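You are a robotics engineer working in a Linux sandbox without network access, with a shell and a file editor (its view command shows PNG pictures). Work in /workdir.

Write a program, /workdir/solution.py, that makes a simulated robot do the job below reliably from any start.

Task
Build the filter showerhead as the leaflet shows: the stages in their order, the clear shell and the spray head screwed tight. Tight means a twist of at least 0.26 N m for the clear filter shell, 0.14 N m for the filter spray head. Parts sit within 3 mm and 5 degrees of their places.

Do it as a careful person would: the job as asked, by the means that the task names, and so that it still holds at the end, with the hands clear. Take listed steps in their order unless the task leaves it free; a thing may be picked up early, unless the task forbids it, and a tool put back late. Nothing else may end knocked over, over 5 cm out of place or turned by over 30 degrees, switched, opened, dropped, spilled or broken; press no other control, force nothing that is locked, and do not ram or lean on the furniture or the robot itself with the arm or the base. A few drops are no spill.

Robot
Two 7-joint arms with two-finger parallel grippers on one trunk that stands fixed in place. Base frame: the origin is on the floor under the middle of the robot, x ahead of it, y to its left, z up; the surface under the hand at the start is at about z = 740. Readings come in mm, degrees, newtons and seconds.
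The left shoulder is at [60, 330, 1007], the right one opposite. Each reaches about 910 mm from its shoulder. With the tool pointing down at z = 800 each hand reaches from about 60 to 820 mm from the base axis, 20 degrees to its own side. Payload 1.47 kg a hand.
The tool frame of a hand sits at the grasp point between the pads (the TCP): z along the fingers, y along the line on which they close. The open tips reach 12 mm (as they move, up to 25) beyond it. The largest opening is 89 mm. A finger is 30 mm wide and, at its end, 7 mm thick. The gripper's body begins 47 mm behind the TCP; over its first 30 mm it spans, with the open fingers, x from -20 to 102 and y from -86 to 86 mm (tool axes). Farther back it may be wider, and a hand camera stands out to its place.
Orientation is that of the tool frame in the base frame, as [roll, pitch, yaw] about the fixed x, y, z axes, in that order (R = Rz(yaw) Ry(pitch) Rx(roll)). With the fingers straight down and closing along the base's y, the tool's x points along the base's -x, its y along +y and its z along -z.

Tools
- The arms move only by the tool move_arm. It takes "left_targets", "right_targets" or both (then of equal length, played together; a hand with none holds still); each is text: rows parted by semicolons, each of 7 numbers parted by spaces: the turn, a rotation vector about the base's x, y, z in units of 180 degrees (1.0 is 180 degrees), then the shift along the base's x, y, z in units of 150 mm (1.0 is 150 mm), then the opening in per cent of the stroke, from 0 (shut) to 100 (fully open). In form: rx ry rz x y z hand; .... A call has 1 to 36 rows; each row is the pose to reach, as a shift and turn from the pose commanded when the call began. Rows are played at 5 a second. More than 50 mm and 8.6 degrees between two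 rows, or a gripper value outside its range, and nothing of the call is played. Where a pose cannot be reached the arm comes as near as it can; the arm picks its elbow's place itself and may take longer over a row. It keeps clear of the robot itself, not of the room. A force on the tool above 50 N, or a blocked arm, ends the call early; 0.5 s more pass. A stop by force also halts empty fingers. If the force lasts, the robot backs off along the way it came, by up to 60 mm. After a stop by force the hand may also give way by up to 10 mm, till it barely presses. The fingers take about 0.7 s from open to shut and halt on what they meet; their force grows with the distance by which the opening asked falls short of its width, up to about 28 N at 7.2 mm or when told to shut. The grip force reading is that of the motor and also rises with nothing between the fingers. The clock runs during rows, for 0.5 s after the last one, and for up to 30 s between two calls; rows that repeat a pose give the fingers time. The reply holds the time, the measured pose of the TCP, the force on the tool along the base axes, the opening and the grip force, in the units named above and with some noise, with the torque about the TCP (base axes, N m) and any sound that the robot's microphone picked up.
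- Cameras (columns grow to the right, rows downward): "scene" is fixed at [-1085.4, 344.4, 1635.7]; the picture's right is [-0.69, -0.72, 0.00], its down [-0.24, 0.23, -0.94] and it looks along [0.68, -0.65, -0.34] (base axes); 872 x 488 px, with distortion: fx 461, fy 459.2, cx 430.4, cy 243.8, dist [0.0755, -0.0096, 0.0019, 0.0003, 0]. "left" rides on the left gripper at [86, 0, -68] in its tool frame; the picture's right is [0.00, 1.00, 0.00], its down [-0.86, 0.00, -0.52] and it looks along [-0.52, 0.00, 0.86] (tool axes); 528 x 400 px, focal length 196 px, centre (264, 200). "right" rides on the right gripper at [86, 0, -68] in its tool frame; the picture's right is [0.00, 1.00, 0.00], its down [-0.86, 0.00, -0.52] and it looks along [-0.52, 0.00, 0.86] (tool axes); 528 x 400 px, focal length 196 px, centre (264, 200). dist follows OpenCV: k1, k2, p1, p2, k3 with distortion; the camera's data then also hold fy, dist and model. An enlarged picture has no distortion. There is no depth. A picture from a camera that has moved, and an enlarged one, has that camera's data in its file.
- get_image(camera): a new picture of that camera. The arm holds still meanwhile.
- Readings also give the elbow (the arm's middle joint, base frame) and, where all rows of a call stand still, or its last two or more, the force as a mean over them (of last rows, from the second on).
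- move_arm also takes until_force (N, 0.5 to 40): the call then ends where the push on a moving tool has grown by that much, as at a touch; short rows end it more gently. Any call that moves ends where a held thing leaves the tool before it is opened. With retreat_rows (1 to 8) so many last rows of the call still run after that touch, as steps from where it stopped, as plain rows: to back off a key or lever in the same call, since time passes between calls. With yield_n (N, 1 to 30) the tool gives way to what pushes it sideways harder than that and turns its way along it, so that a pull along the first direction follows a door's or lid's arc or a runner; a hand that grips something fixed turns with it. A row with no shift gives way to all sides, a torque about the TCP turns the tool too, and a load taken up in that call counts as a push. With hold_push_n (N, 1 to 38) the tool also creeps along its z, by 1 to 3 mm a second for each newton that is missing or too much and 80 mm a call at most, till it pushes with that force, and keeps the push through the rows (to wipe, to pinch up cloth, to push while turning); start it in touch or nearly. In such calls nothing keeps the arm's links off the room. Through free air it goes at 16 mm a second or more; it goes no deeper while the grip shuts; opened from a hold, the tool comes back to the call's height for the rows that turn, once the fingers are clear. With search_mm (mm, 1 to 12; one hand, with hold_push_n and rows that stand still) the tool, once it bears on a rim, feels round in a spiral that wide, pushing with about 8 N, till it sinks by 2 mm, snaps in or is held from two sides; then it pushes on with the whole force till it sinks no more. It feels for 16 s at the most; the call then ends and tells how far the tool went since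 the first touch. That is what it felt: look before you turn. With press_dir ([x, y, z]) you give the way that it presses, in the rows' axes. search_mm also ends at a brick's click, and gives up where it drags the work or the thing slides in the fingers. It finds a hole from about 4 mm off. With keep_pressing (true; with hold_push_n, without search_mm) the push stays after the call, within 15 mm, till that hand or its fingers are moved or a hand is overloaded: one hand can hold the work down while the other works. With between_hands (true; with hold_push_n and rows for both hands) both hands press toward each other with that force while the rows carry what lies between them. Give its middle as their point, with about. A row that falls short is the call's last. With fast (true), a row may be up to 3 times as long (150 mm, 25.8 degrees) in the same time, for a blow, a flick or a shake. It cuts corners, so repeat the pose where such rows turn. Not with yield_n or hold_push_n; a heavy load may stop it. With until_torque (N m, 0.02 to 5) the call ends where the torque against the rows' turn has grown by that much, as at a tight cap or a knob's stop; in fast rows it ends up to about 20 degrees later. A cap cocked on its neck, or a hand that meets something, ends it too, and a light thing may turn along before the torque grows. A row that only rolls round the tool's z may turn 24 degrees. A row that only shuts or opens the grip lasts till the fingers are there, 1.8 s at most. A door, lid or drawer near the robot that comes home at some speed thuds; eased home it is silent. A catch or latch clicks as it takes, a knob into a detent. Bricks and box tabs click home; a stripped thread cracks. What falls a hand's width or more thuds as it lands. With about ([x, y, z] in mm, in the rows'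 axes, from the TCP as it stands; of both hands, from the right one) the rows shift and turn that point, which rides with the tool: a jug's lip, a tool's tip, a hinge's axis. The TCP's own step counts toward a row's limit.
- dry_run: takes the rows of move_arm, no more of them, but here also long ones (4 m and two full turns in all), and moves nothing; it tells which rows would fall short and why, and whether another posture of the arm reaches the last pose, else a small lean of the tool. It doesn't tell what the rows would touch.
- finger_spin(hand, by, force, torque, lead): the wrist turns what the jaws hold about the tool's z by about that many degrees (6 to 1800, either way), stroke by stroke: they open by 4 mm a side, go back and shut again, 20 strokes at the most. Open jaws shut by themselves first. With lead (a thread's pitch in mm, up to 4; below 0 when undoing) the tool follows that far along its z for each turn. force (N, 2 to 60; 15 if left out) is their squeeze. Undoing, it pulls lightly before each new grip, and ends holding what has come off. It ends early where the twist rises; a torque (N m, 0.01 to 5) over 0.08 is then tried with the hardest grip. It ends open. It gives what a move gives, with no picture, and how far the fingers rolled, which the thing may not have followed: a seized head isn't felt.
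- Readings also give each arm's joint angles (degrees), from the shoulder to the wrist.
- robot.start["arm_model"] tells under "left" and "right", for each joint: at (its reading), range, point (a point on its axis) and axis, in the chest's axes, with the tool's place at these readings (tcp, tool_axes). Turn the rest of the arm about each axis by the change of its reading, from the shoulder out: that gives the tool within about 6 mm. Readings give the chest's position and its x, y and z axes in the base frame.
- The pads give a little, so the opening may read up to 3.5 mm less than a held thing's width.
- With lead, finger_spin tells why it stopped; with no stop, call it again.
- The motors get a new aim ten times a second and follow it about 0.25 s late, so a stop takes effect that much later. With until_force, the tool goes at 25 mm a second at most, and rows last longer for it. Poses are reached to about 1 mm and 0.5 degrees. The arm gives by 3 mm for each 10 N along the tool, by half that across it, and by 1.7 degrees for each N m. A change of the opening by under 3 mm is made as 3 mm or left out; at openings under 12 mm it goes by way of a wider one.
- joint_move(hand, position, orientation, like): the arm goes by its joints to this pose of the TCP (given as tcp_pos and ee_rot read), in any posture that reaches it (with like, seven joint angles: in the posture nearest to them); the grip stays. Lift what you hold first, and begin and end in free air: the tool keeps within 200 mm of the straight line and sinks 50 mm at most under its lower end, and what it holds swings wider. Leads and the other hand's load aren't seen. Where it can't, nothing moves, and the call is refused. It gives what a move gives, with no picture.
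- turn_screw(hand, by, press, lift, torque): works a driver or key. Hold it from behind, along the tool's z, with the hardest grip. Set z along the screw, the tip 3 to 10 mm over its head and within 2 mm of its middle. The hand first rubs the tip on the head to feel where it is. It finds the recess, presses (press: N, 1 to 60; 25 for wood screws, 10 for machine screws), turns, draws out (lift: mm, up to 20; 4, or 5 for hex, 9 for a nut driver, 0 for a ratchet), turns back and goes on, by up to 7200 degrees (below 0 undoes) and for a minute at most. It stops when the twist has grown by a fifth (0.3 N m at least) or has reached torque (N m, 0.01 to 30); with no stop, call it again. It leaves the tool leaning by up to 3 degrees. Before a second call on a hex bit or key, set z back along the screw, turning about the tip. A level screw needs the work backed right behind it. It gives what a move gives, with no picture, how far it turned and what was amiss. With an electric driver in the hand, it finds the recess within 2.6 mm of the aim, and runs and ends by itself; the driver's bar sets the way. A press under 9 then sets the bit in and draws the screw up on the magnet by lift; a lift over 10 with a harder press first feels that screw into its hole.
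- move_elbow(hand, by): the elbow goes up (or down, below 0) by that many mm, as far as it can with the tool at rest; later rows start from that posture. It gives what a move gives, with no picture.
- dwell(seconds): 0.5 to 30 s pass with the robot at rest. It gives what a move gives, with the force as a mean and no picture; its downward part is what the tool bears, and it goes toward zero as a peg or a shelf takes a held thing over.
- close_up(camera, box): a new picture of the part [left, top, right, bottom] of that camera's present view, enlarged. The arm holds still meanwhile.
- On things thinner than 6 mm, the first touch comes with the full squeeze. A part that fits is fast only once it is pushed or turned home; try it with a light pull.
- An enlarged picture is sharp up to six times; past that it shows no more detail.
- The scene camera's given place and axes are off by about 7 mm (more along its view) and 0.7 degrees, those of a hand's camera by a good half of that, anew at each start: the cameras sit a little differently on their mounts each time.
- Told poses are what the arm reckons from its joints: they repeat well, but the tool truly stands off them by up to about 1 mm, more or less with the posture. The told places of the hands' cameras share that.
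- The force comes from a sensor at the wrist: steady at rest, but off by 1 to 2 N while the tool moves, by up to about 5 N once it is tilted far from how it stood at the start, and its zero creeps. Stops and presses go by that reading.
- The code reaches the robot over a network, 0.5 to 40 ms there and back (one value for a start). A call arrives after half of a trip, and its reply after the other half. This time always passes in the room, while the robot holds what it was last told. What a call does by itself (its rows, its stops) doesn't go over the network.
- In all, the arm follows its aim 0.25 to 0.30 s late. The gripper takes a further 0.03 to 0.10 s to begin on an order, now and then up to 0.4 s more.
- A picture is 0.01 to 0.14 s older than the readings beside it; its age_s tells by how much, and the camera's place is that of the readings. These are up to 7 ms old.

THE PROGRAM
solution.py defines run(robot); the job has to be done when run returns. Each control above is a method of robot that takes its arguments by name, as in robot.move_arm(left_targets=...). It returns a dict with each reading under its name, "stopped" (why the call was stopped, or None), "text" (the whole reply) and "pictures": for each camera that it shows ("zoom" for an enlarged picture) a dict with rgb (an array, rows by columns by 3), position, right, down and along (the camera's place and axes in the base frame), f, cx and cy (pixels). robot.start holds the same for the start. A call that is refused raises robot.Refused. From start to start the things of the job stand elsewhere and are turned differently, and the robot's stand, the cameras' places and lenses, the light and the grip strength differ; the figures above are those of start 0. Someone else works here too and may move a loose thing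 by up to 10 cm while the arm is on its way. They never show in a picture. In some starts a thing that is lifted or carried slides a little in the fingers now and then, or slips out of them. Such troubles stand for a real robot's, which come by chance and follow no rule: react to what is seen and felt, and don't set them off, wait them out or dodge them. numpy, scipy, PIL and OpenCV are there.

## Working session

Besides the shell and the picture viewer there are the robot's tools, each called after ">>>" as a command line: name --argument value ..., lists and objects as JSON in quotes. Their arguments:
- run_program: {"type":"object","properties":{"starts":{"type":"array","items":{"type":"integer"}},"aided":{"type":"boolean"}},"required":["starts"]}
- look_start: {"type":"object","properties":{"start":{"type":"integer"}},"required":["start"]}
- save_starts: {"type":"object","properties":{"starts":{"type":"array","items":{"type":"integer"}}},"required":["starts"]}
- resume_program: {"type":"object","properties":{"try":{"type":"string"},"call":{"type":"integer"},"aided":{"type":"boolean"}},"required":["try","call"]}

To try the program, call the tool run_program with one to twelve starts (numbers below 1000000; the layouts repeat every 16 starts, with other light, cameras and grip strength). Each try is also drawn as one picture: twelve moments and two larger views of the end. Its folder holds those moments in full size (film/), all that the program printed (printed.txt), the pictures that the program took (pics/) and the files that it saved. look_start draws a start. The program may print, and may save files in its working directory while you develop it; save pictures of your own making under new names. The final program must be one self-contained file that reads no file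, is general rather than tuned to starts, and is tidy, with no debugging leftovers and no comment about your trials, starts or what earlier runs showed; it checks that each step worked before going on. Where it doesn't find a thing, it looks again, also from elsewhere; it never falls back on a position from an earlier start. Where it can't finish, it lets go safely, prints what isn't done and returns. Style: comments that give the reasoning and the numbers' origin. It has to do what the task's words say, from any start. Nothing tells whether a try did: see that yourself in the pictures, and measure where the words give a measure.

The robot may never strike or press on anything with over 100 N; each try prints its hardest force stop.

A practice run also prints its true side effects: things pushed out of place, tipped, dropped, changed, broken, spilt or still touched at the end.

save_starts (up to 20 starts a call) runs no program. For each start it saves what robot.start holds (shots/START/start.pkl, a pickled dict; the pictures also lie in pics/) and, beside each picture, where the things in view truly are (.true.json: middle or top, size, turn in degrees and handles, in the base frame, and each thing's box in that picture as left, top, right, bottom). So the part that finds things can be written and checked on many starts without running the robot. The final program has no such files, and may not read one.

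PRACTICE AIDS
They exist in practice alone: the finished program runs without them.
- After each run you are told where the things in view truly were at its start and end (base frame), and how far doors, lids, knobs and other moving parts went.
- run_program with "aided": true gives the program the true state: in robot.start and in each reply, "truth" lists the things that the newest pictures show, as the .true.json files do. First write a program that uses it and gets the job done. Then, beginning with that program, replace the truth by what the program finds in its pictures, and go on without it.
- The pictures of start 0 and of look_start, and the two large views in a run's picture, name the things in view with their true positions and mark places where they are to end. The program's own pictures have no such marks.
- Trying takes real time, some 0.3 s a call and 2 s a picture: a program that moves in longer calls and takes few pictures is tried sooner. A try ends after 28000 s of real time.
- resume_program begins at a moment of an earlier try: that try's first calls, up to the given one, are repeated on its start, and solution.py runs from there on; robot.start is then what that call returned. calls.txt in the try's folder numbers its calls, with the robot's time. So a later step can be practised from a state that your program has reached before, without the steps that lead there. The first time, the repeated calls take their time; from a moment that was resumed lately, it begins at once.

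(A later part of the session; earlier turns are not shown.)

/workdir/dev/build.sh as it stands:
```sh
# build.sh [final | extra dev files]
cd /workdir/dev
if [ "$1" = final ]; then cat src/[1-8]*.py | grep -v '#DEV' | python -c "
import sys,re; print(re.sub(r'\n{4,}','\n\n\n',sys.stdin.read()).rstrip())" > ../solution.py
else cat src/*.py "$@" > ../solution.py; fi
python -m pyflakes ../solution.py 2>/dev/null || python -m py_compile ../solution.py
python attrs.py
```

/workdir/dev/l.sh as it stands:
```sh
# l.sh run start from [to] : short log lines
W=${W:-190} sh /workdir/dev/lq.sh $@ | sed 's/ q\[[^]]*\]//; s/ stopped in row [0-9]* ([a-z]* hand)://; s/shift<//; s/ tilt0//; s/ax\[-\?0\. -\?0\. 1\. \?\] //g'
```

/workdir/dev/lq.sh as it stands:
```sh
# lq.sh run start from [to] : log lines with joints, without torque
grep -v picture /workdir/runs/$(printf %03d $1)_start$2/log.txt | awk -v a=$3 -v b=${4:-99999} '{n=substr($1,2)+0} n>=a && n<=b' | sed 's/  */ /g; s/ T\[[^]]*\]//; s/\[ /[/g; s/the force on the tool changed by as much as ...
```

```bash
cd /workdir/dev; sh l.sh 62 68 500 | grep -E "cand|PLAN|PLACING|MOVE|INSPECT|THERE|LOCATE|HOLD|LOWERED|STACK|PUSHED|SCREWED|PRINT|CRASH" | cut -c1-190
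```

```text
#511 STACK restrictor [-0.84 1.05 7.78] [609. -62.6 892.8] q0.27 ERR[133. 117.4 146.8] true tilt 90 yaw -105.0 False
#514 STACK restrictor [-0.77 -1.09 6.81] [609.1 -64.7 891.9] ax[-0.01 0. 1. ] q0.30 ERR[133. 115.3 145.9] true tilt 90 yaw -105.0 False
#516 STACK restrictor [1.02 -0.9 -0. ] [610.9 -64.6 885.1] q0.38 ERR[134.9 115.5 139.1] true tilt 90 yaw -105.0 False
#521 candidate spray head [674.1 -86.5 747.1] q0.89 -> [673.1 -85.2 746.6] q0.81 ERR[0.1 -0.2 -0.9] true tilt 0 yaw 10.0
#522 candidate restrictor [476. -180.4 747.1] q0.82 -> [476.8 -183.7 747.1] q0.32 ERR[0.8 -3.7 1.1] true tilt 90 yaw -105.0
#523 candidate restrictor [466.9 -178.2 753.9] ax[0.98 -0.17 0. ] q0.96 -> [467.7 -177.7 753.9] ax[0.96 -0.26 0. ] q0.86 ERR[0.4 -0.1 -1.1] true tilt 90 yaw -105.0
#524 candidate restrictor [476. -180.4 765.1] ax[0. -0. -1.] q0.81 -> [483. -184.4 765.1] ax[0. 0. -1.] q0.32 ERR[7. -4.4 1.1] true tilt 90 yaw -105.0
#525 PLAN restrictor right 105 hold [-26. 0. 21.8] ax[1. 0. -0.09] q0.00 winding 195 gap 31.4
#527 INSPECT restrictor [467.7 -177.7 753.9] ax[0.96 -0.26 0. ] q0.86 -> [467.8 -178.1 754.3] ax[0.96 -0.27 -0.04] q0.95 ERR[0.4 -0.5 -1. ] true tilt 90 yaw -105.0
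#532 THERE [-0.14 -0.16 0.03] [467.6 -178.3 754.3] ax[0.96 -0.27 -0.03] q0.91 ERR[0.3 -0.7 -1. ] true tilt 90 yaw -105.0
#534 PLACING restrictor 77 winding 90 fall 0.0
#537 LOCATE [1.01 0.91 -0.41] [610.9 -62.6 746.6] q0.70 ERR[0.9 1.3 -1.4] true tilt 0 yaw -32.0
#539 HOLD restrictor [611.1 -62.3 912.2] ax[0. -0.01 1. ] q0.91 -> [612. -62.4 911.6] ax[0.01 -0.01 1. ] q0.89 ERR[1.2 1.5 -2.4] true tilt 2 yaw 6.0 | [612. -62.4 911.6] ax[0.01 -0.01 1. ] q
#541 LOWERED restrictor short -0.6 ERR[1. 0.9 -1.6] true tilt 2 yaw 6.0
#549 STACK restrictor [-0.01 -1.01 0.23] [610.8 -63.8 885.3] q0.94 ERR[0.8 0.3 -0.7] true tilt 0 yaw 4.0 True
#549 PRINT The restrictor is in its place.
#554 PLAN spray head right 64 hold [15. 0. 62.] ax[-0.26 0. -0.97] q0.00 winding 210 gap 75.6
#556 INSPECT spray head [673.1 -85.2 746.6] q0.81 -> [672.8 -85.1 746.9] q0.91 ERR[-0.3 -0.1 -0.6] true tilt 0 yaw 10.0
#563 THERE [-0.05 -0.04 0.21] [672.7 -85.1 747.2] q0.84 ERR[-0.4 -0.1 -0.3] true tilt 0 yaw 10.0
#565 PLACING spray head 22 winding 90 fall 0.0
#568 LOCATE [1.35 -0.35 -0.29] [611. -64.1 746.8] q0.82 ERR[1.1 -0.1 -1.2] true tilt 0 yaw -32.0
#570 HOLD spray head [611.6 -64.2 922. ] q0.84 -> [610.9 -64.2 922.3] ax[0.02 0. 1. ] q0.84 ERR[1.5 -0.2 -0.2] true tilt 1 yaw 129.0 | [610.9 -64.2 922.3] ax[0.02 0. 1. ] q0.84 
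#574 LOWERED spray head short 0.6 ERR[0.7 -0.1 -0.8] true tilt 0 yaw 130.0
#578 STACK spray head [-0.34 0.62 7.69] [610.9 -63.5 890.7] ax[0.01 0. 1. ] q0.78 ERR[1. 0.6 -0.8] true tilt 0 yaw 130.0 True
#633 SCREWED spray head left 0.57 zero 0.01 [0.02 0.13 0.14 0.16 0.15 0.18 0.17 0.2 0.18 0.2 0.19 0.21 0.22 0.21 0.2 0.22 0.22 0.21 0.29] ERR[1.2 -0.1 -0.4] true tilt 0 yaw 128.0
#635 PRINT The spray head is tightened with 0.29 N m.
#637 STACK spray head [-0.74 0.46 -0.3 ] [610.5 -63.6 882.8] q0.88 ERR[0.5 0.3 -0.7] true tilt 0 yaw 128.0 True
#637 PRINT The spray head is in its place.
#637 PRINT The showerhead is built.
```

```bash
cd /workdir/dev; sh build.sh; cp -r src src_063
```

```text
unknown attrs: []
unused: [] []
```

>>> run_program --starts '[80,81,82,83,86,88,90,91,92,93,94,95]' --aided true

```text
start 80: the program ran to its end; ended at 1054 s after 570 calls; force stops 0; side effects: none; picture: runs/063_start80/film.png
truly, at the start (base frame, mm): shower filter base middle [439.0, -185.0, 809.0], turned -15.0 degrees; filter housing seal middle [448.0, 34.0, 757.0], turned -89.0 degrees; steel filter screen middle [447.0, 125.0, 758.0], turned -89.0 degrees; cotton filter stage middle [646.0, -382.0, 747.0], turned 108.0 degrees; copper filter stage middle [664.0, 129.0, 755.0], turned 54.0 degrees; carbon filter stage middle [522.0, -178.0, 755.0], turned -167.0 degrees; mineral filter stage middle [576.0, 146.0, 755.0], turned -135.0 degrees; steel filter screen middle [453.0, -305.0, 758.0], turned -89.0 degrees; flow restrictor middle [386.0, -38.0, 757.0], turned -21.0 degrees; clear filter shell middle [607.0, -228.0, 776.0], turned -129.0 degrees; filter spray head middle [654.0, -1.0, 780.0], turned -99.0 degrees; brown work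 board middle [535.0, -89.0, 752.0], turned -89.0 degrees
truly, at the end (base frame, mm): shower filter base middle [560.0, -89.0, 809.0], turned -32.0 degrees; filter housing seal middle [561.0, -89.0, 780.0], turned -93.0 degrees; steel filter screen middle [561.0, -89.0, 854.0], turned -78.0 degrees; cotton filter stage middle [560.0, -88.0, 803.0], turned 108.0 degrees; copper filter stage middle [561.0, -89.0, 817.0], turned 49.0 degrees; carbon filter stage middle [561.0, -89.0, 831.0], turned 152.0 degrees; mineral filter stage middle [561.0, -89.0, 845.0], turned -138.0 degrees; flow restrictor middle [560.0, -88.0, 895.0], turned -22.0 degrees; clear filter shell middle [560.0, -89.0, 837.0], turned 64.0 degrees; filter spray head middle [560.0, -89.0, 916.0], turned -101.0 degrees
#457 The shell is tightened with 0.57 N m.
#567 The spray head is tightened with 0.35 N m.
#569 The showerhead is built.
570 calls 123 pictures 2463 s, cpu 160

start 81: the program ran to its end; ended at 1094 s after 569 calls; force stops 0; side effects: none; picture: runs/063_start81/film.png
truly, at the start (base frame, mm): shower filter base middle [290.0, -61.0, 809.0], turned -109.0 degrees; filter housing seal middle [359.0, 134.0, 757.0], turned -90.0 degrees; steel filter screen middle [359.0, 225.0, 758.0], turned -90.0 degrees; cotton filter stage middle [530.0, -254.0, 755.0], turned -17.0 degrees; copper filter stage middle [560.0, 23.0, 755.0], turned 51.0 degrees; carbon filter stage middle [434.0, -77.0, 755.0], turned 95.0 degrees; mineral filter stage middle [415.0, 302.0, 747.0], turned -29.0 degrees; steel filter screen middle [359.0, -205.0, 758.0], turned -90.0 degrees; flow restrictor middle [298.0, 3.0, 757.0], turned -118.0 degrees; clear filter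 shell middle [523.0, -97.0, 776.0], turned -48.0 degrees; filter spray head middle [518.0, 167.0, 780.0], turned 16.0 degrees; brown work board middle [444.0, 10.0, 752.0], turned -90.0 degrees; shower filter leaflet middle [754.0, 7.0, 873.0], turned -97.0 degrees
truly, at the end (base frame, mm): shower filter base middle [469.0, 10.0, 809.0], turned -93.0 degrees; filter housing seal middle [469.0, 10.0, 780.0], turned -107.0 degrees; steel filter screen middle [469.0, 10.0, 854.0], turned -94.0 degrees; cotton filter stage middle [468.0, 10.0, 803.0], turned -27.0 degrees; copper filter stage middle [469.0, 10.0, 817.0], turned 77.0 degrees; carbon filter stage middle [469.0, 10.0, 831.0], turned 166.0 degrees; mineral filter stage middle [469.0, 10.0, 845.0], turned -32.0 degrees; flow restrictor middle [469.0, 10.0, 895.0], turned -107.0 degrees; clear filter shell middle [469.0, 10.0, 837.0], turned 62.0 degrees; filter spray head middle [469.0, 10.0, 916.0], turned 14.0 degrees
#427 The shell is tightened with 0.66 N m.
#439 restrictor: it is no longer between the fingers.
#454 restrictor: row 4 (left hand): the held thing left the tool; the commanded pose is now the
#565 The spray head is tightened with 0.37 N m.
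#567 The showerhead is built.
569 calls 137 pictures 2543 s, cpu 179

start 82: the program ran to its end; ended at 1095 s after 570 calls; force stops 0; side effects: none; picture: runs/063_start82/film.png
truly, at the start (base frame, mm): shower filter base middle [480.0, -146.0, 809.0], turned -80.0 degrees; filter housing seal middle [443.0, -18.0, 757.0], turned -92.0 degrees; steel filter screen middle [446.0, 73.0, 758.0], turned -92.0 degrees; cotton filter stage middle [674.0, -412.0, 754.0], turned -47.0 degrees; copper filter stage middle [605.0, 23.0, 755.0], turned -136.0 degrees; carbon filter stage middle [538.0, -240.0, 755.0], turned 88.0 degrees; mineral filter stage middle [514.0, 152.0, 747.0], turned 65.0 degrees; steel filter screen middle [434.0, -357.0, 758.0], turned -92.0 degrees; flow restrictor middle [476.0, -214.0, 757.0], turned -156.0 degrees; clear filter shell middle [648.0, -291.0, 775.0], turned 177.0 degrees; filter spray head middle [639.0, -203.0, 780.0], turned 4.0 degrees; brown work board middle [525.0, -145.0, 752.0], turned -92.0 degrees
truly, at the end (base frame, mm): shower filter base middle [550.0, -145.0, 809.0], turned -95.0 degrees; filter housing seal middle [551.0, -145.0, 780.0], turned -109.0 degrees; steel filter screen middle [551.0, -145.0, 794.0], turned -95.0 degrees; cotton filter stage middle [550.0, -145.0, 803.0], turned -88.0 degrees; copper filter stage middle [550.0, -145.0, 817.0], turned -145.0 degrees; carbon filter stage middle [550.0, -145.0, 831.0], turned 41.0 degrees; mineral filter stage middle [550.0, -145.0, 845.0], turned 63.0 degrees; steel filter screen middle [550.0, -145.0, 854.0], turned -95.0 degrees; clear filter shell middle [550.0, -145.0, 837.0], turned 76.0 degrees; filter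 spray head middle [550.0, -145.0, 916.0], turned 122.0 degrees
#290 copper stage: it is no longer between the fingers.
#458 The shell is tightened with 0.47 N m.
#567 The spray head is tightened with 0.30 N m.
#569 The showerhead is built.
570 calls 131 pictures 2529 s, cpu 194

start 83: the program ran to its end; ended at 945 s after 514 calls; force stops 0; side effects: none; picture: runs/063_start83/film.png
truly, at the start (base frame, mm): shower filter base middle [364.0, -72.0, 809.0], turned 13.0 degrees; filter housing seal middle [405.0, 139.0, 757.0], turned -91.0 degrees; steel filter screen middle [406.0, 230.0, 758.0], turned -90.0 degrees; cotton filter stage middle [623.0, -264.0, 752.0], turned -20.0 degrees; copper filter stage middle [633.0, -40.0, 755.0], turned 92.0 degrees; carbon filter stage middle [491.0, -67.0, 755.0], turned 36.0 degrees; mineral filter stage middle [516.0, 103.0, 755.0], turned -43.0 degrees; steel filter screen middle [402.0, -200.0, 758.0], turned -90.0 degrees; flow restrictor middle [337.0, 39.0, 757.0], turned -106.0 degrees; clear filter shell middle [624.0, -130.0, 776.0], turned 90.0 degrees; filter spray head middle [656.0, 296.0, 772.0], turned 175.0 degrees; brown work board middle [489.0, 14.0, 752.0], turned -90.0 degrees
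truly, at the end (base frame, mm): shower filter base middle [514.0, 14.0, 809.0], turned 26.0 degrees; filter housing seal middle [514.0, 14.0, 780.0], turned -108.0 degrees; steel filter screen middle [514.0, 14.0, 794.0], turned -95.0 degrees; cotton filter stage middle [514.0, 13.0, 803.0], turned -26.0 degrees; copper filter stage middle [514.0, 14.0, 817.0], turned 88.0 degrees; carbon filter stage middle [514.0, 14.0, 831.0], turned 48.0 degrees; mineral filter stage middle [515.0, 14.0, 845.0], turned -2.0 degrees; steel filter screen middle [515.0, 14.0, 854.0], turned -93.0 degrees; flow restrictor middle [514.0, 14.0, 895.0], turned -111.0 degrees; clear filter shell middle [514.0, 14.0, 837.0], turned -116.0 degrees; filter spray head middle [514.0, 14.0, 916.0], turned 173.0 degrees
#403 The shell is tightened with 0.48 N m.
#510 The spray head is tightened with 0.37 N m.
#512 The showerhead is built.
514 calls 120 pictures 2287 s, cpu 168

start 86: the program ran to its end; ended at 993 s after 536 calls; force stops 0; side effects: none; picture: runs/063_start86/film.png
truly, at the start (base frame, mm): shower filter base middle [340.0, 6.0, 809.0], turned -81.0 degrees; filter housing seal middle [359.0, 84.0, 757.0], turned -90.0 degrees; steel filter screen middle [359.0, 175.0, 758.0], turned -90.0 degrees; cotton filter stage middle [578.0, -199.0, 755.0], turned -50.0 degrees; copper filter stage middle [507.0, 267.0, 747.0], turned 11.0 degrees; carbon filter stage middle [386.0, -134.0, 755.0], turned 153.0 degrees; mineral filter stage middle [477.0, 158.0, 755.0], turned 78.0 degrees; steel filter screen middle [359.0, -255.0, 758.0], turned -90.0 degrees; flow restrictor middle [438.0, -137.0, 757.0], turned -26.0 degrees; clear filter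 shell middle [566.0, -114.0, 776.0], turned -123.0 degrees; filter spray head middle [586.0, 222.0, 780.0], turned -98.0 degrees; brown work board middle [444.0, -40.0, 752.0], turned -90.0 degrees; shower filter leaflet middle [749.0, -10.0, 873.0], turned -93.0 degrees
truly, at the end (base frame, mm): shower filter base middle [469.0, -40.0, 809.0], turned -93.0 degrees; filter housing seal middle [470.0, -40.0, 780.0], turned -110.0 degrees; steel filter screen middle [469.0, -41.0, 794.0], turned -93.0 degrees; cotton filter stage middle [469.0, -41.0, 803.0], turned -70.0 degrees; copper filter stage middle [469.0, -40.0, 817.0], turned 155.0 degrees; carbon filter stage middle [469.0, -40.0, 831.0], turned 91.0 degrees; mineral filter stage middle [469.0, -40.0, 845.0], turned 77.0 degrees; steel filter screen middle [469.0, -40.0, 854.0], turned -91.0 degrees; flow restrictor middle [469.0, -40.0, 895.0], turned -87.0 degrees; clear filter shell middle [469.0, -40.0, 837.0], turned 64.0 degrees; filter spray head middle [469.0, -40.0, 916.0], turned -100.0 degrees
#421 The shell is tightened with 0.62 N m.
#532 The spray head is tightened with 0.38 N m.
#534 The showerhead is built.
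536 calls 120 pictures 2414 s, cpu 171

start 88: the program ran to its end; ended at 1030 s after 523 calls; force stops 0; side effects: none; picture: runs/063_start88/film.png
truly, at the start (base frame, mm): shower filter base middle [419.0, -40.0, 809.0], turned -90.0 degrees; filter housing seal middle [309.0, 84.0, 757.0], turned -90.0 degrees; steel filter screen middle [309.0, 175.0, 758.0], turned -90.0 degrees; cotton filter stage middle [309.0, -337.0, 747.0], turned -146.0 degrees; copper filter stage middle [536.0, 290.0, 747.0], turned -147.0 degrees; carbon filter stage middle [390.0, -198.0, 755.0], turned 32.0 degrees; mineral filter stage middle [412.0, 252.0, 747.0], turned -63.0 degrees; steel filter screen middle [309.0, -255.0, 758.0], turned -90.0 degrees; flow restrictor middle [364.0, -36.0, 757.0], turned 120.0 degrees; clear filter shell middle [505.0, -50.0, 776.0], turned -70.0 degrees; filter spray head middle [486.0, 56.0, 780.0], turned -35.0 degrees; brown work board middle [394.0, -40.0, 752.0], turned -90.0 degrees; shower filter leaflet middle [719.0, -95.0, 873.0], turned -98.0 degrees
truly, at the end (base frame, mm): shower filter base middle [419.0, -40.0, 809.0], turned -93.0 degrees; filter housing seal middle [419.0, -40.0, 780.0], turned -15.0 degrees; steel filter screen middle [419.0, -40.0, 794.0], turned -123.0 degrees; cotton filter stage middle [419.0, -40.0, 803.0], turned 179.0 degrees; copper filter stage middle [420.0, -40.0, 817.0], turned -150.0 degrees; carbon filter stage middle [419.0, -40.0, 831.0], turned 29.0 degrees; mineral filter stage middle [420.0, -40.0, 845.0], turned -65.0 degrees; steel filter screen middle [419.0, -40.0, 854.0], turned -93.0 degrees; flow restrictor middle [419.0, -40.0, 895.0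], turned 28.0 degrees; clear filter shell middle [419.0, -40.0, 837.0], turned 91.0 degrees; filter spray head middle [419.0, -40.0, 916.0], turned -52.0 degrees
#292 mineral stage: it is no longer between the fingers.
#409 The shell is tightened with 0.53 N m.
#519 The spray head is tightened with 0.26 N m.
#521 The showerhead is built.
523 calls 117 pictures 2424 s, cpu 173

start 90: the program ran to its end; ended at 1110 s after 604 calls; force stops 0; side effects: none; picture: runs/063_start90/film.png
truly, at the start (base frame, mm): shower filter base middle [505.0, -43.0, 809.0], turned -83.0 degrees; filter housing seal middle [409.0, 184.0, 757.0], turned -90.0 degrees; steel filter screen middle [409.0, 275.0, 758.0], turned -90.0 degrees; cotton filter stage middle [485.0, -213.0, 753.0], turned 39.0 degrees; copper filter stage middle [624.0, 266.0, 755.0], turned -17.0 degrees; carbon filter stage middle [373.0, -79.0, 755.0], turned -25.0 degrees; mineral filter stage middle [499.0, 334.0, 753.0], turned 104.0 degrees; steel filter screen middle [409.0, -155.0, 758.0], turned -90.0 degrees; flow restrictor middle [396.0, -23.0, 757.0], turned 153.0 degrees; clear filter shell middle [627.0, 44.0, 776.0], turned 65.0 degrees; filter spray head middle [642.0, 362.0, 772.0], turned -166.0 degrees; brown work board middle [494.0, 60.0, 752.0], turned -90.0 degrees
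truly, at the end (base frame, mm): shower filter base middle [519.0, 60.0, 809.0], turned -93.0 degrees; filter housing seal middle [520.0, 59.0, 780.0], turned -94.0 degrees; steel filter screen middle [519.0, 60.0, 854.0], turned -94.0 degrees; cotton filter stage middle [519.0, 60.0, 803.0], turned 30.0 degrees; copper filter stage middle [519.0, 60.0, 817.0], turned -21.0 degrees; carbon filter stage middle [519.0, 60.0, 831.0], turned -26.0 degrees; mineral filter stage middle [519.0, 60.0, 845.0], turned 102.0 degrees; steel filter screen middle [519.0, 60.0, 794.0], turned -93.0 degrees; flow restrictor middle [519.0, 59.0, 895.0], turned 151.0 degrees; clear filter shell middle [519.0, 60.0, 837.0], turned -119.0 degrees; filter spray head middle [519.0, 60.0, 916.0], turned -171.0 degrees
#464 The shell is tightened with 0.60 N m.
#511 spray head: row 7 (left hand): the held thing left the tool; the commanded pose is now the
#600 The spray head is tightened with 0.34 N m.
#602 The showerhead is built.
604 calls 135 pictures 2515 s, cpu 194

start 91: the program ran to its end; ended at 1056 s after 541 calls; force stops 0; side effects: none; picture: runs/063_start91/film.png
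truly, at the start (base frame, mm): shower filter base middle [294.0, -84.0, 809.0], turned -26.0 degrees; filter housing seal middle [359.0, 85.0, 757.0], turned -90.0 degrees; steel filter screen middle [359.0, 175.0, 758.0], turned -90.0 degrees; cotton filter stage middle [512.0, -214.0, 755.0], turned 38.0 degrees; copper filter stage middle [502.0, 284.0, 747.0], turned -125.0 degrees; carbon filter stage middle [287.0, 75.0, 755.0], turned 104.0 degrees; mineral filter stage middle [475.0, 104.0, 755.0], turned 76.0 degrees; steel filter screen middle [359.0, -255.0, 758.0], turned -90.0 degrees; flow restrictor middle [325.0, -24.0, 757.0], turned -178.0 degrees; clear filter shell middle [546.0, -24.0, 776.0], turned 90.0 degrees; filter spray head middle [573.0, 65.0, 780.0], turned -178.0 degrees; brown work board middle [444.0, -40.0, 752.0], turned -90.0 degrees; shower filter leaflet middle [751.0, 8.0, 873.0], turned -91.0 degrees
truly, at the end (base frame, mm): shower filter base middle [469.0, -40.0, 809.0], turned -33.0 degrees; filter housing seal middle [470.0, -39.0, 780.0], turned -15.0 degrees; steel filter screen middle [470.0, -40.0, 794.0], turned -87.0 degrees; cotton filter stage middle [470.0, -40.0, 803.0], turned 34.0 degrees; copper filter stage middle [470.0, -40.0, 817.0], turned -123.0 degrees; carbon filter stage middle [470.0, -40.0, 831.0], turned 104.0 degrees; mineral filter stage middle [470.0, -40.0, 845.0], turned 43.0 degrees; steel filter screen middle [470.0, -40.0, 854.0], turned -93.0 degrees; flow restrictor middle [469.0, -40.0, 895.0], turned -174.0 degrees; clear filter shell middle [469.0, -40.0, 837.0], turned 39.0 degrees; filter spray head middle [469.0, -40.0, 916.0], turned 180.0 degrees
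#74 Trouble moving the shell: it isn't where it was.
#433 The shell is tightened with 0.53 N m.
#537 The spray head is tightened with 0.28 N m.
#539 The showerhead is built.
541 calls 135 pictures 2514 s, cpu 224

start 92: the program ran to its end; ended at 1313 s after 622 calls; force stops 0; side effects: none; picture: runs/063_start92/film.png
truly, at the start (base frame, mm): shower filter base middle [491.0, -80.0, 809.0], turned 139.0 degrees; filter housing seal middle [499.0, 56.0, 757.0], turned -90.0 degrees; steel filter screen middle [498.0, 146.0, 758.0], turned -90.0 degrees; cotton filter stage middle [647.0, -387.0, 747.0], turned 178.0 degrees; copper filter stage middle [678.0, 118.0, 755.0], turned -147.0 degrees; carbon filter stage middle [436.0, -229.0, 755.0], turned -109.0 degrees; mineral filter stage middle [580.0, 47.0, 755.0], turned 83.0 degrees; steel filter screen middle [502.0, -284.0, 758.0], turned -90.0 degrees; flow restrictor middle [582.0, -162.0, 757.0], turned -112.0 degrees; clear filter shell middle [666.0, -115.0, 776.0], turned 41.0 degrees; filter spray head middle [705.0, -14.0, 780.0], turned 127.0 degrees; brown work board middle [585.0, -68.0, 752.0], turned -90.0 degrees
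truly, at the end (base frame, mm): shower filter base middle [612.0, -99.0, 814.0], turned 156.0 degrees; filter housing seal middle [499.0, 56.0, 757.0], turned -90.0 degrees; steel filter screen middle [498.0, 146.0, 758.0], turned -90.0 degrees; cotton filter stage middle [647.0, -387.0, 747.0], turned 178.0 degrees; copper filter stage middle [678.0, 118.0, 755.0], turned -147.0 degrees; carbon filter stage middle [436.0, -229.0, 755.0], turned -109.0 degrees; mineral filter stage middle [580.0, 47.0, 755.0], turned 83.0 degrees; steel filter screen middle [502.0, -284.0, 758.0], turned -90.0 degrees; flow restrictor middle [582.0, -162.0, 757.0], turned -112.0 degrees; clear filter shell middle [659.0, -251.0, 776.0], turned 28.0 degrees; filter spray head middle [705.0, -14.0, 780.0], turned 127.0 degrees
truly, parts that move: heated towel rail switch slides from 0 (shut) to 13 (open) mm: 0 at the start, 0 to 0 on the way, 0 at the end
#82 Trouble moving the shell: row 2 (right hand): the held thing left the tool; the commanded 
#108 base: row 2 (right hand): the held thing left the tool; the commanded pose is now the meas
#179 base: it isn't where it was.
#231 base: it isn't where it was.
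#297 base: it isn't where it was.
#363 base: it isn't in sight.
#431 base: it isn't in sight.
#492 base: it isn't in sight.
#558 base: it isn't in sight.
#619 base: it isn't in sight.
#619 Stopped: the base can't be put in its place. Not in place: base, seal, lower screen, cotto
622 calls 465 pictures 2796 s, cpu 913

start 93: the program ran to its end; ended at 1091 s after 593 calls; force stops 0; side effects: none; picture: runs/063_start93/film.png
truly, at the start (base frame, mm): shower filter base middle [305.0, 77.0, 809.0], turned -93.0 degrees; filter housing seal middle [309.0, 185.0, 757.0], turned -90.0 degrees; steel filter screen middle [309.0, 275.0, 758.0], turned -90.0 degrees; cotton filter stage middle [508.0, -177.0, 755.0], turned -176.0 degrees; copper filter stage middle [526.0, 310.0, 755.0], turned -126.0 degrees; carbon filter stage middle [231.0, 6.0, 754.0], turned -16.0 degrees; mineral filter stage middle [389.0, 290.0, 755.0], turned 120.0 degrees; steel filter screen middle [309.0, -155.0, 758.0], turned -90.0 degrees; clear filter shell middle [448.0, -43.0, 776.0], turned 165.0 degrees; filter spray head middle [465.0, 153.0, 780.0], turned -178.0 degrees; shower filter leaflet middle [682.0, -1.0, 873.0], turned -92.0 degrees; brown work board middle [394.0, 60.0, 752.0], turned -90.0 degrees
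truly, at the end (base frame, mm): shower filter base middle [419.0, 60.0, 809.0], turned -93.0 degrees; filter housing seal middle [420.0, 61.0, 780.0], turned -108.0 degrees; steel filter screen middle [420.0, 61.0, 854.0], turned -92.0 degrees; cotton filter stage middle [419.0, 60.0, 803.0], turned 154.0 degrees; copper filter stage middle [419.0, 61.0, 817.0], turned -129.0 degrees; carbon filter stage middle [419.0, 60.0, 831.0], turned -89.0 degrees; mineral filter stage middle [419.0, 61.0, 845.0], turned 135.0 degrees; steel filter screen middle [419.0, 61.0, 794.0], turned -93.0 degrees; flow restrictor middle [419.0, 60.0, 895.0], turned -179.0 degrees; clear filter shell middle [419.0, 60.0, 837.0], turned -107.0 degrees; filter spray head middle [419.0, 60.0, 916.0], turned 29.0 degrees
#482 The shell is tightened with 0.53 N m.
#590 The spray head is tightened with 0.27 N m.
#592 The showerhead is built.
593 calls 128 pictures 2610 s, cpu 192

start 94: the program ran to its end; ended at 1023 s after 542 calls; force stops 0; side effects: none; picture: runs/063_start94/film.png
truly, at the start (base frame, mm): shower filter base middle [456.0, -64.0, 809.0], turned -76.0 degrees; filter housing seal middle [403.0, 82.0, 757.0], turned -89.0 degrees; steel filter screen middle [401.0, 172.0, 758.0], turned -89.0 degrees; cotton filter stage middle [489.0, -276.0, 755.0], turned -3.0 degrees; copper filter stage middle [586.0, 233.0, 753.0], turned -115.0 degrees; carbon filter stage middle [341.0, -234.0, 755.0], turned 35.0 degrees; mineral filter stage middle [493.0, 94.0, 755.0], turned -89.0 degrees; steel filter screen middle [410.0, -258.0, 758.0], turned -89.0 degrees; flow restrictor middle [375.0, -48.0, 757.0], turned -89.0 degrees; clear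 filter shell middle [613.0, -147.0, 776.0], turned 121.0 degrees; filter spray head middle [615.0, 13.0, 780.0], turned -152.0 degrees; brown work board middle [491.0, -41.0, 752.0], turned -89.0 degrees; shower filter leaflet middle [812.0, -107.0, 873.0], turned -82.0 degrees
truly, at the end (base frame, mm): shower filter base middle [516.0, -40.0, 809.0], turned -92.0 degrees; filter housing seal middle [516.0, -40.0, 780.0], turned -106.0 degrees; steel filter screen middle [516.0, -40.0, 854.0], turned -92.0 degrees; cotton filter stage middle [516.0, -40.0, 803.0], turned -7.0 degrees; copper filter stage middle [516.0, -40.0, 817.0], turned -117.0 degrees; carbon filter stage middle [516.0, -40.0, 831.0], turned 31.0 degrees; mineral filter stage middle [516.0, -40.0, 845.0], turned -64.0 degrees; flow restrictor middle [516.0, -40.0, 895.0], turned -93.0 degrees; clear filter shell middle [516.0, -40.0, 837.0], turned 64.0 degrees; filter spray head middle [516.0, -40.0, 916.0], turned -109.0 degrees
#426 The shell is tightened with 0.49 N m.
#538 The spray head is tightened with 0.32 N m.
#540 The showerhead is built.
542 calls 122 pictures 2358 s, cpu 167

start 95: the program ran to its end; ended at 1054 s after 559 calls; force stops 0; side effects: none; picture: runs/063_start95/film.png
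truly, at the start (base frame, mm): shower filter base middle [312.0, 15.0, 809.0], turned 27.0 degrees; filter housing seal middle [309.0, 134.0, 757.0], turned -90.0 degrees; steel filter screen middle [309.0, 225.0, 758.0], turned -90.0 degrees; cotton filter stage middle [339.0, -287.0, 747.0], turned -55.0 degrees; copper filter stage middle [485.0, 306.0, 747.0], turned -75.0 degrees; carbon filter stage middle [433.0, -125.0, 755.0], turned 142.0 degrees; mineral filter stage middle [392.0, 303.0, 747.0], turned -31.0 degrees; steel filter screen middle [309.0, -205.0, 758.0], turned -90.0 degrees; flow restrictor middle [256.0, -254.0, 757.0], turned 142.0 degrees; clear filter shell middle [496.0, 42.0, 776.0], turned 146.0 degrees; filter spray head middle [482.0, 191.0, 780.0], turned -115.0 degrees; brown work board middle [394.0, 10.0, 752.0], turned -90.0 degrees; shower filter leaflet middle [695.0, 12.0, 873.0], turned -84.0 degrees
truly, at the end (base frame, mm): shower filter base middle [419.0, 10.0, 809.0], turned 27.0 degrees; filter housing seal middle [420.0, 10.0, 780.0], turned -108.0 degrees; steel filter screen middle [419.0, 10.0, 794.0], turned -93.0 degrees; cotton filter stage middle [419.0, 10.0, 803.0], turned -59.0 degrees; copper filter stage middle [419.0, 10.0, 817.0], turned 117.0 degrees; carbon filter stage middle [419.0, 10.0, 831.0], turned 168.0 degrees; mineral filter stage middle [419.0, 10.0, 845.0], turned -34.0 degrees; steel filter screen middle [419.0, 10.0, 854.0], turned -94.0 degrees; clear filter shell middle [419.0, 10.0, 837.0], turned -74.0 degrees; filter spray head middle [419.0, 10.0, 916.0], turned -117.0 degrees
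#448 The shell is tightened with 0.50 N m.
#556 The spray head is tightened with 0.35 N m.
#558 The showerhead is built.
559 calls 124 pictures 2500 s, cpu 193
```

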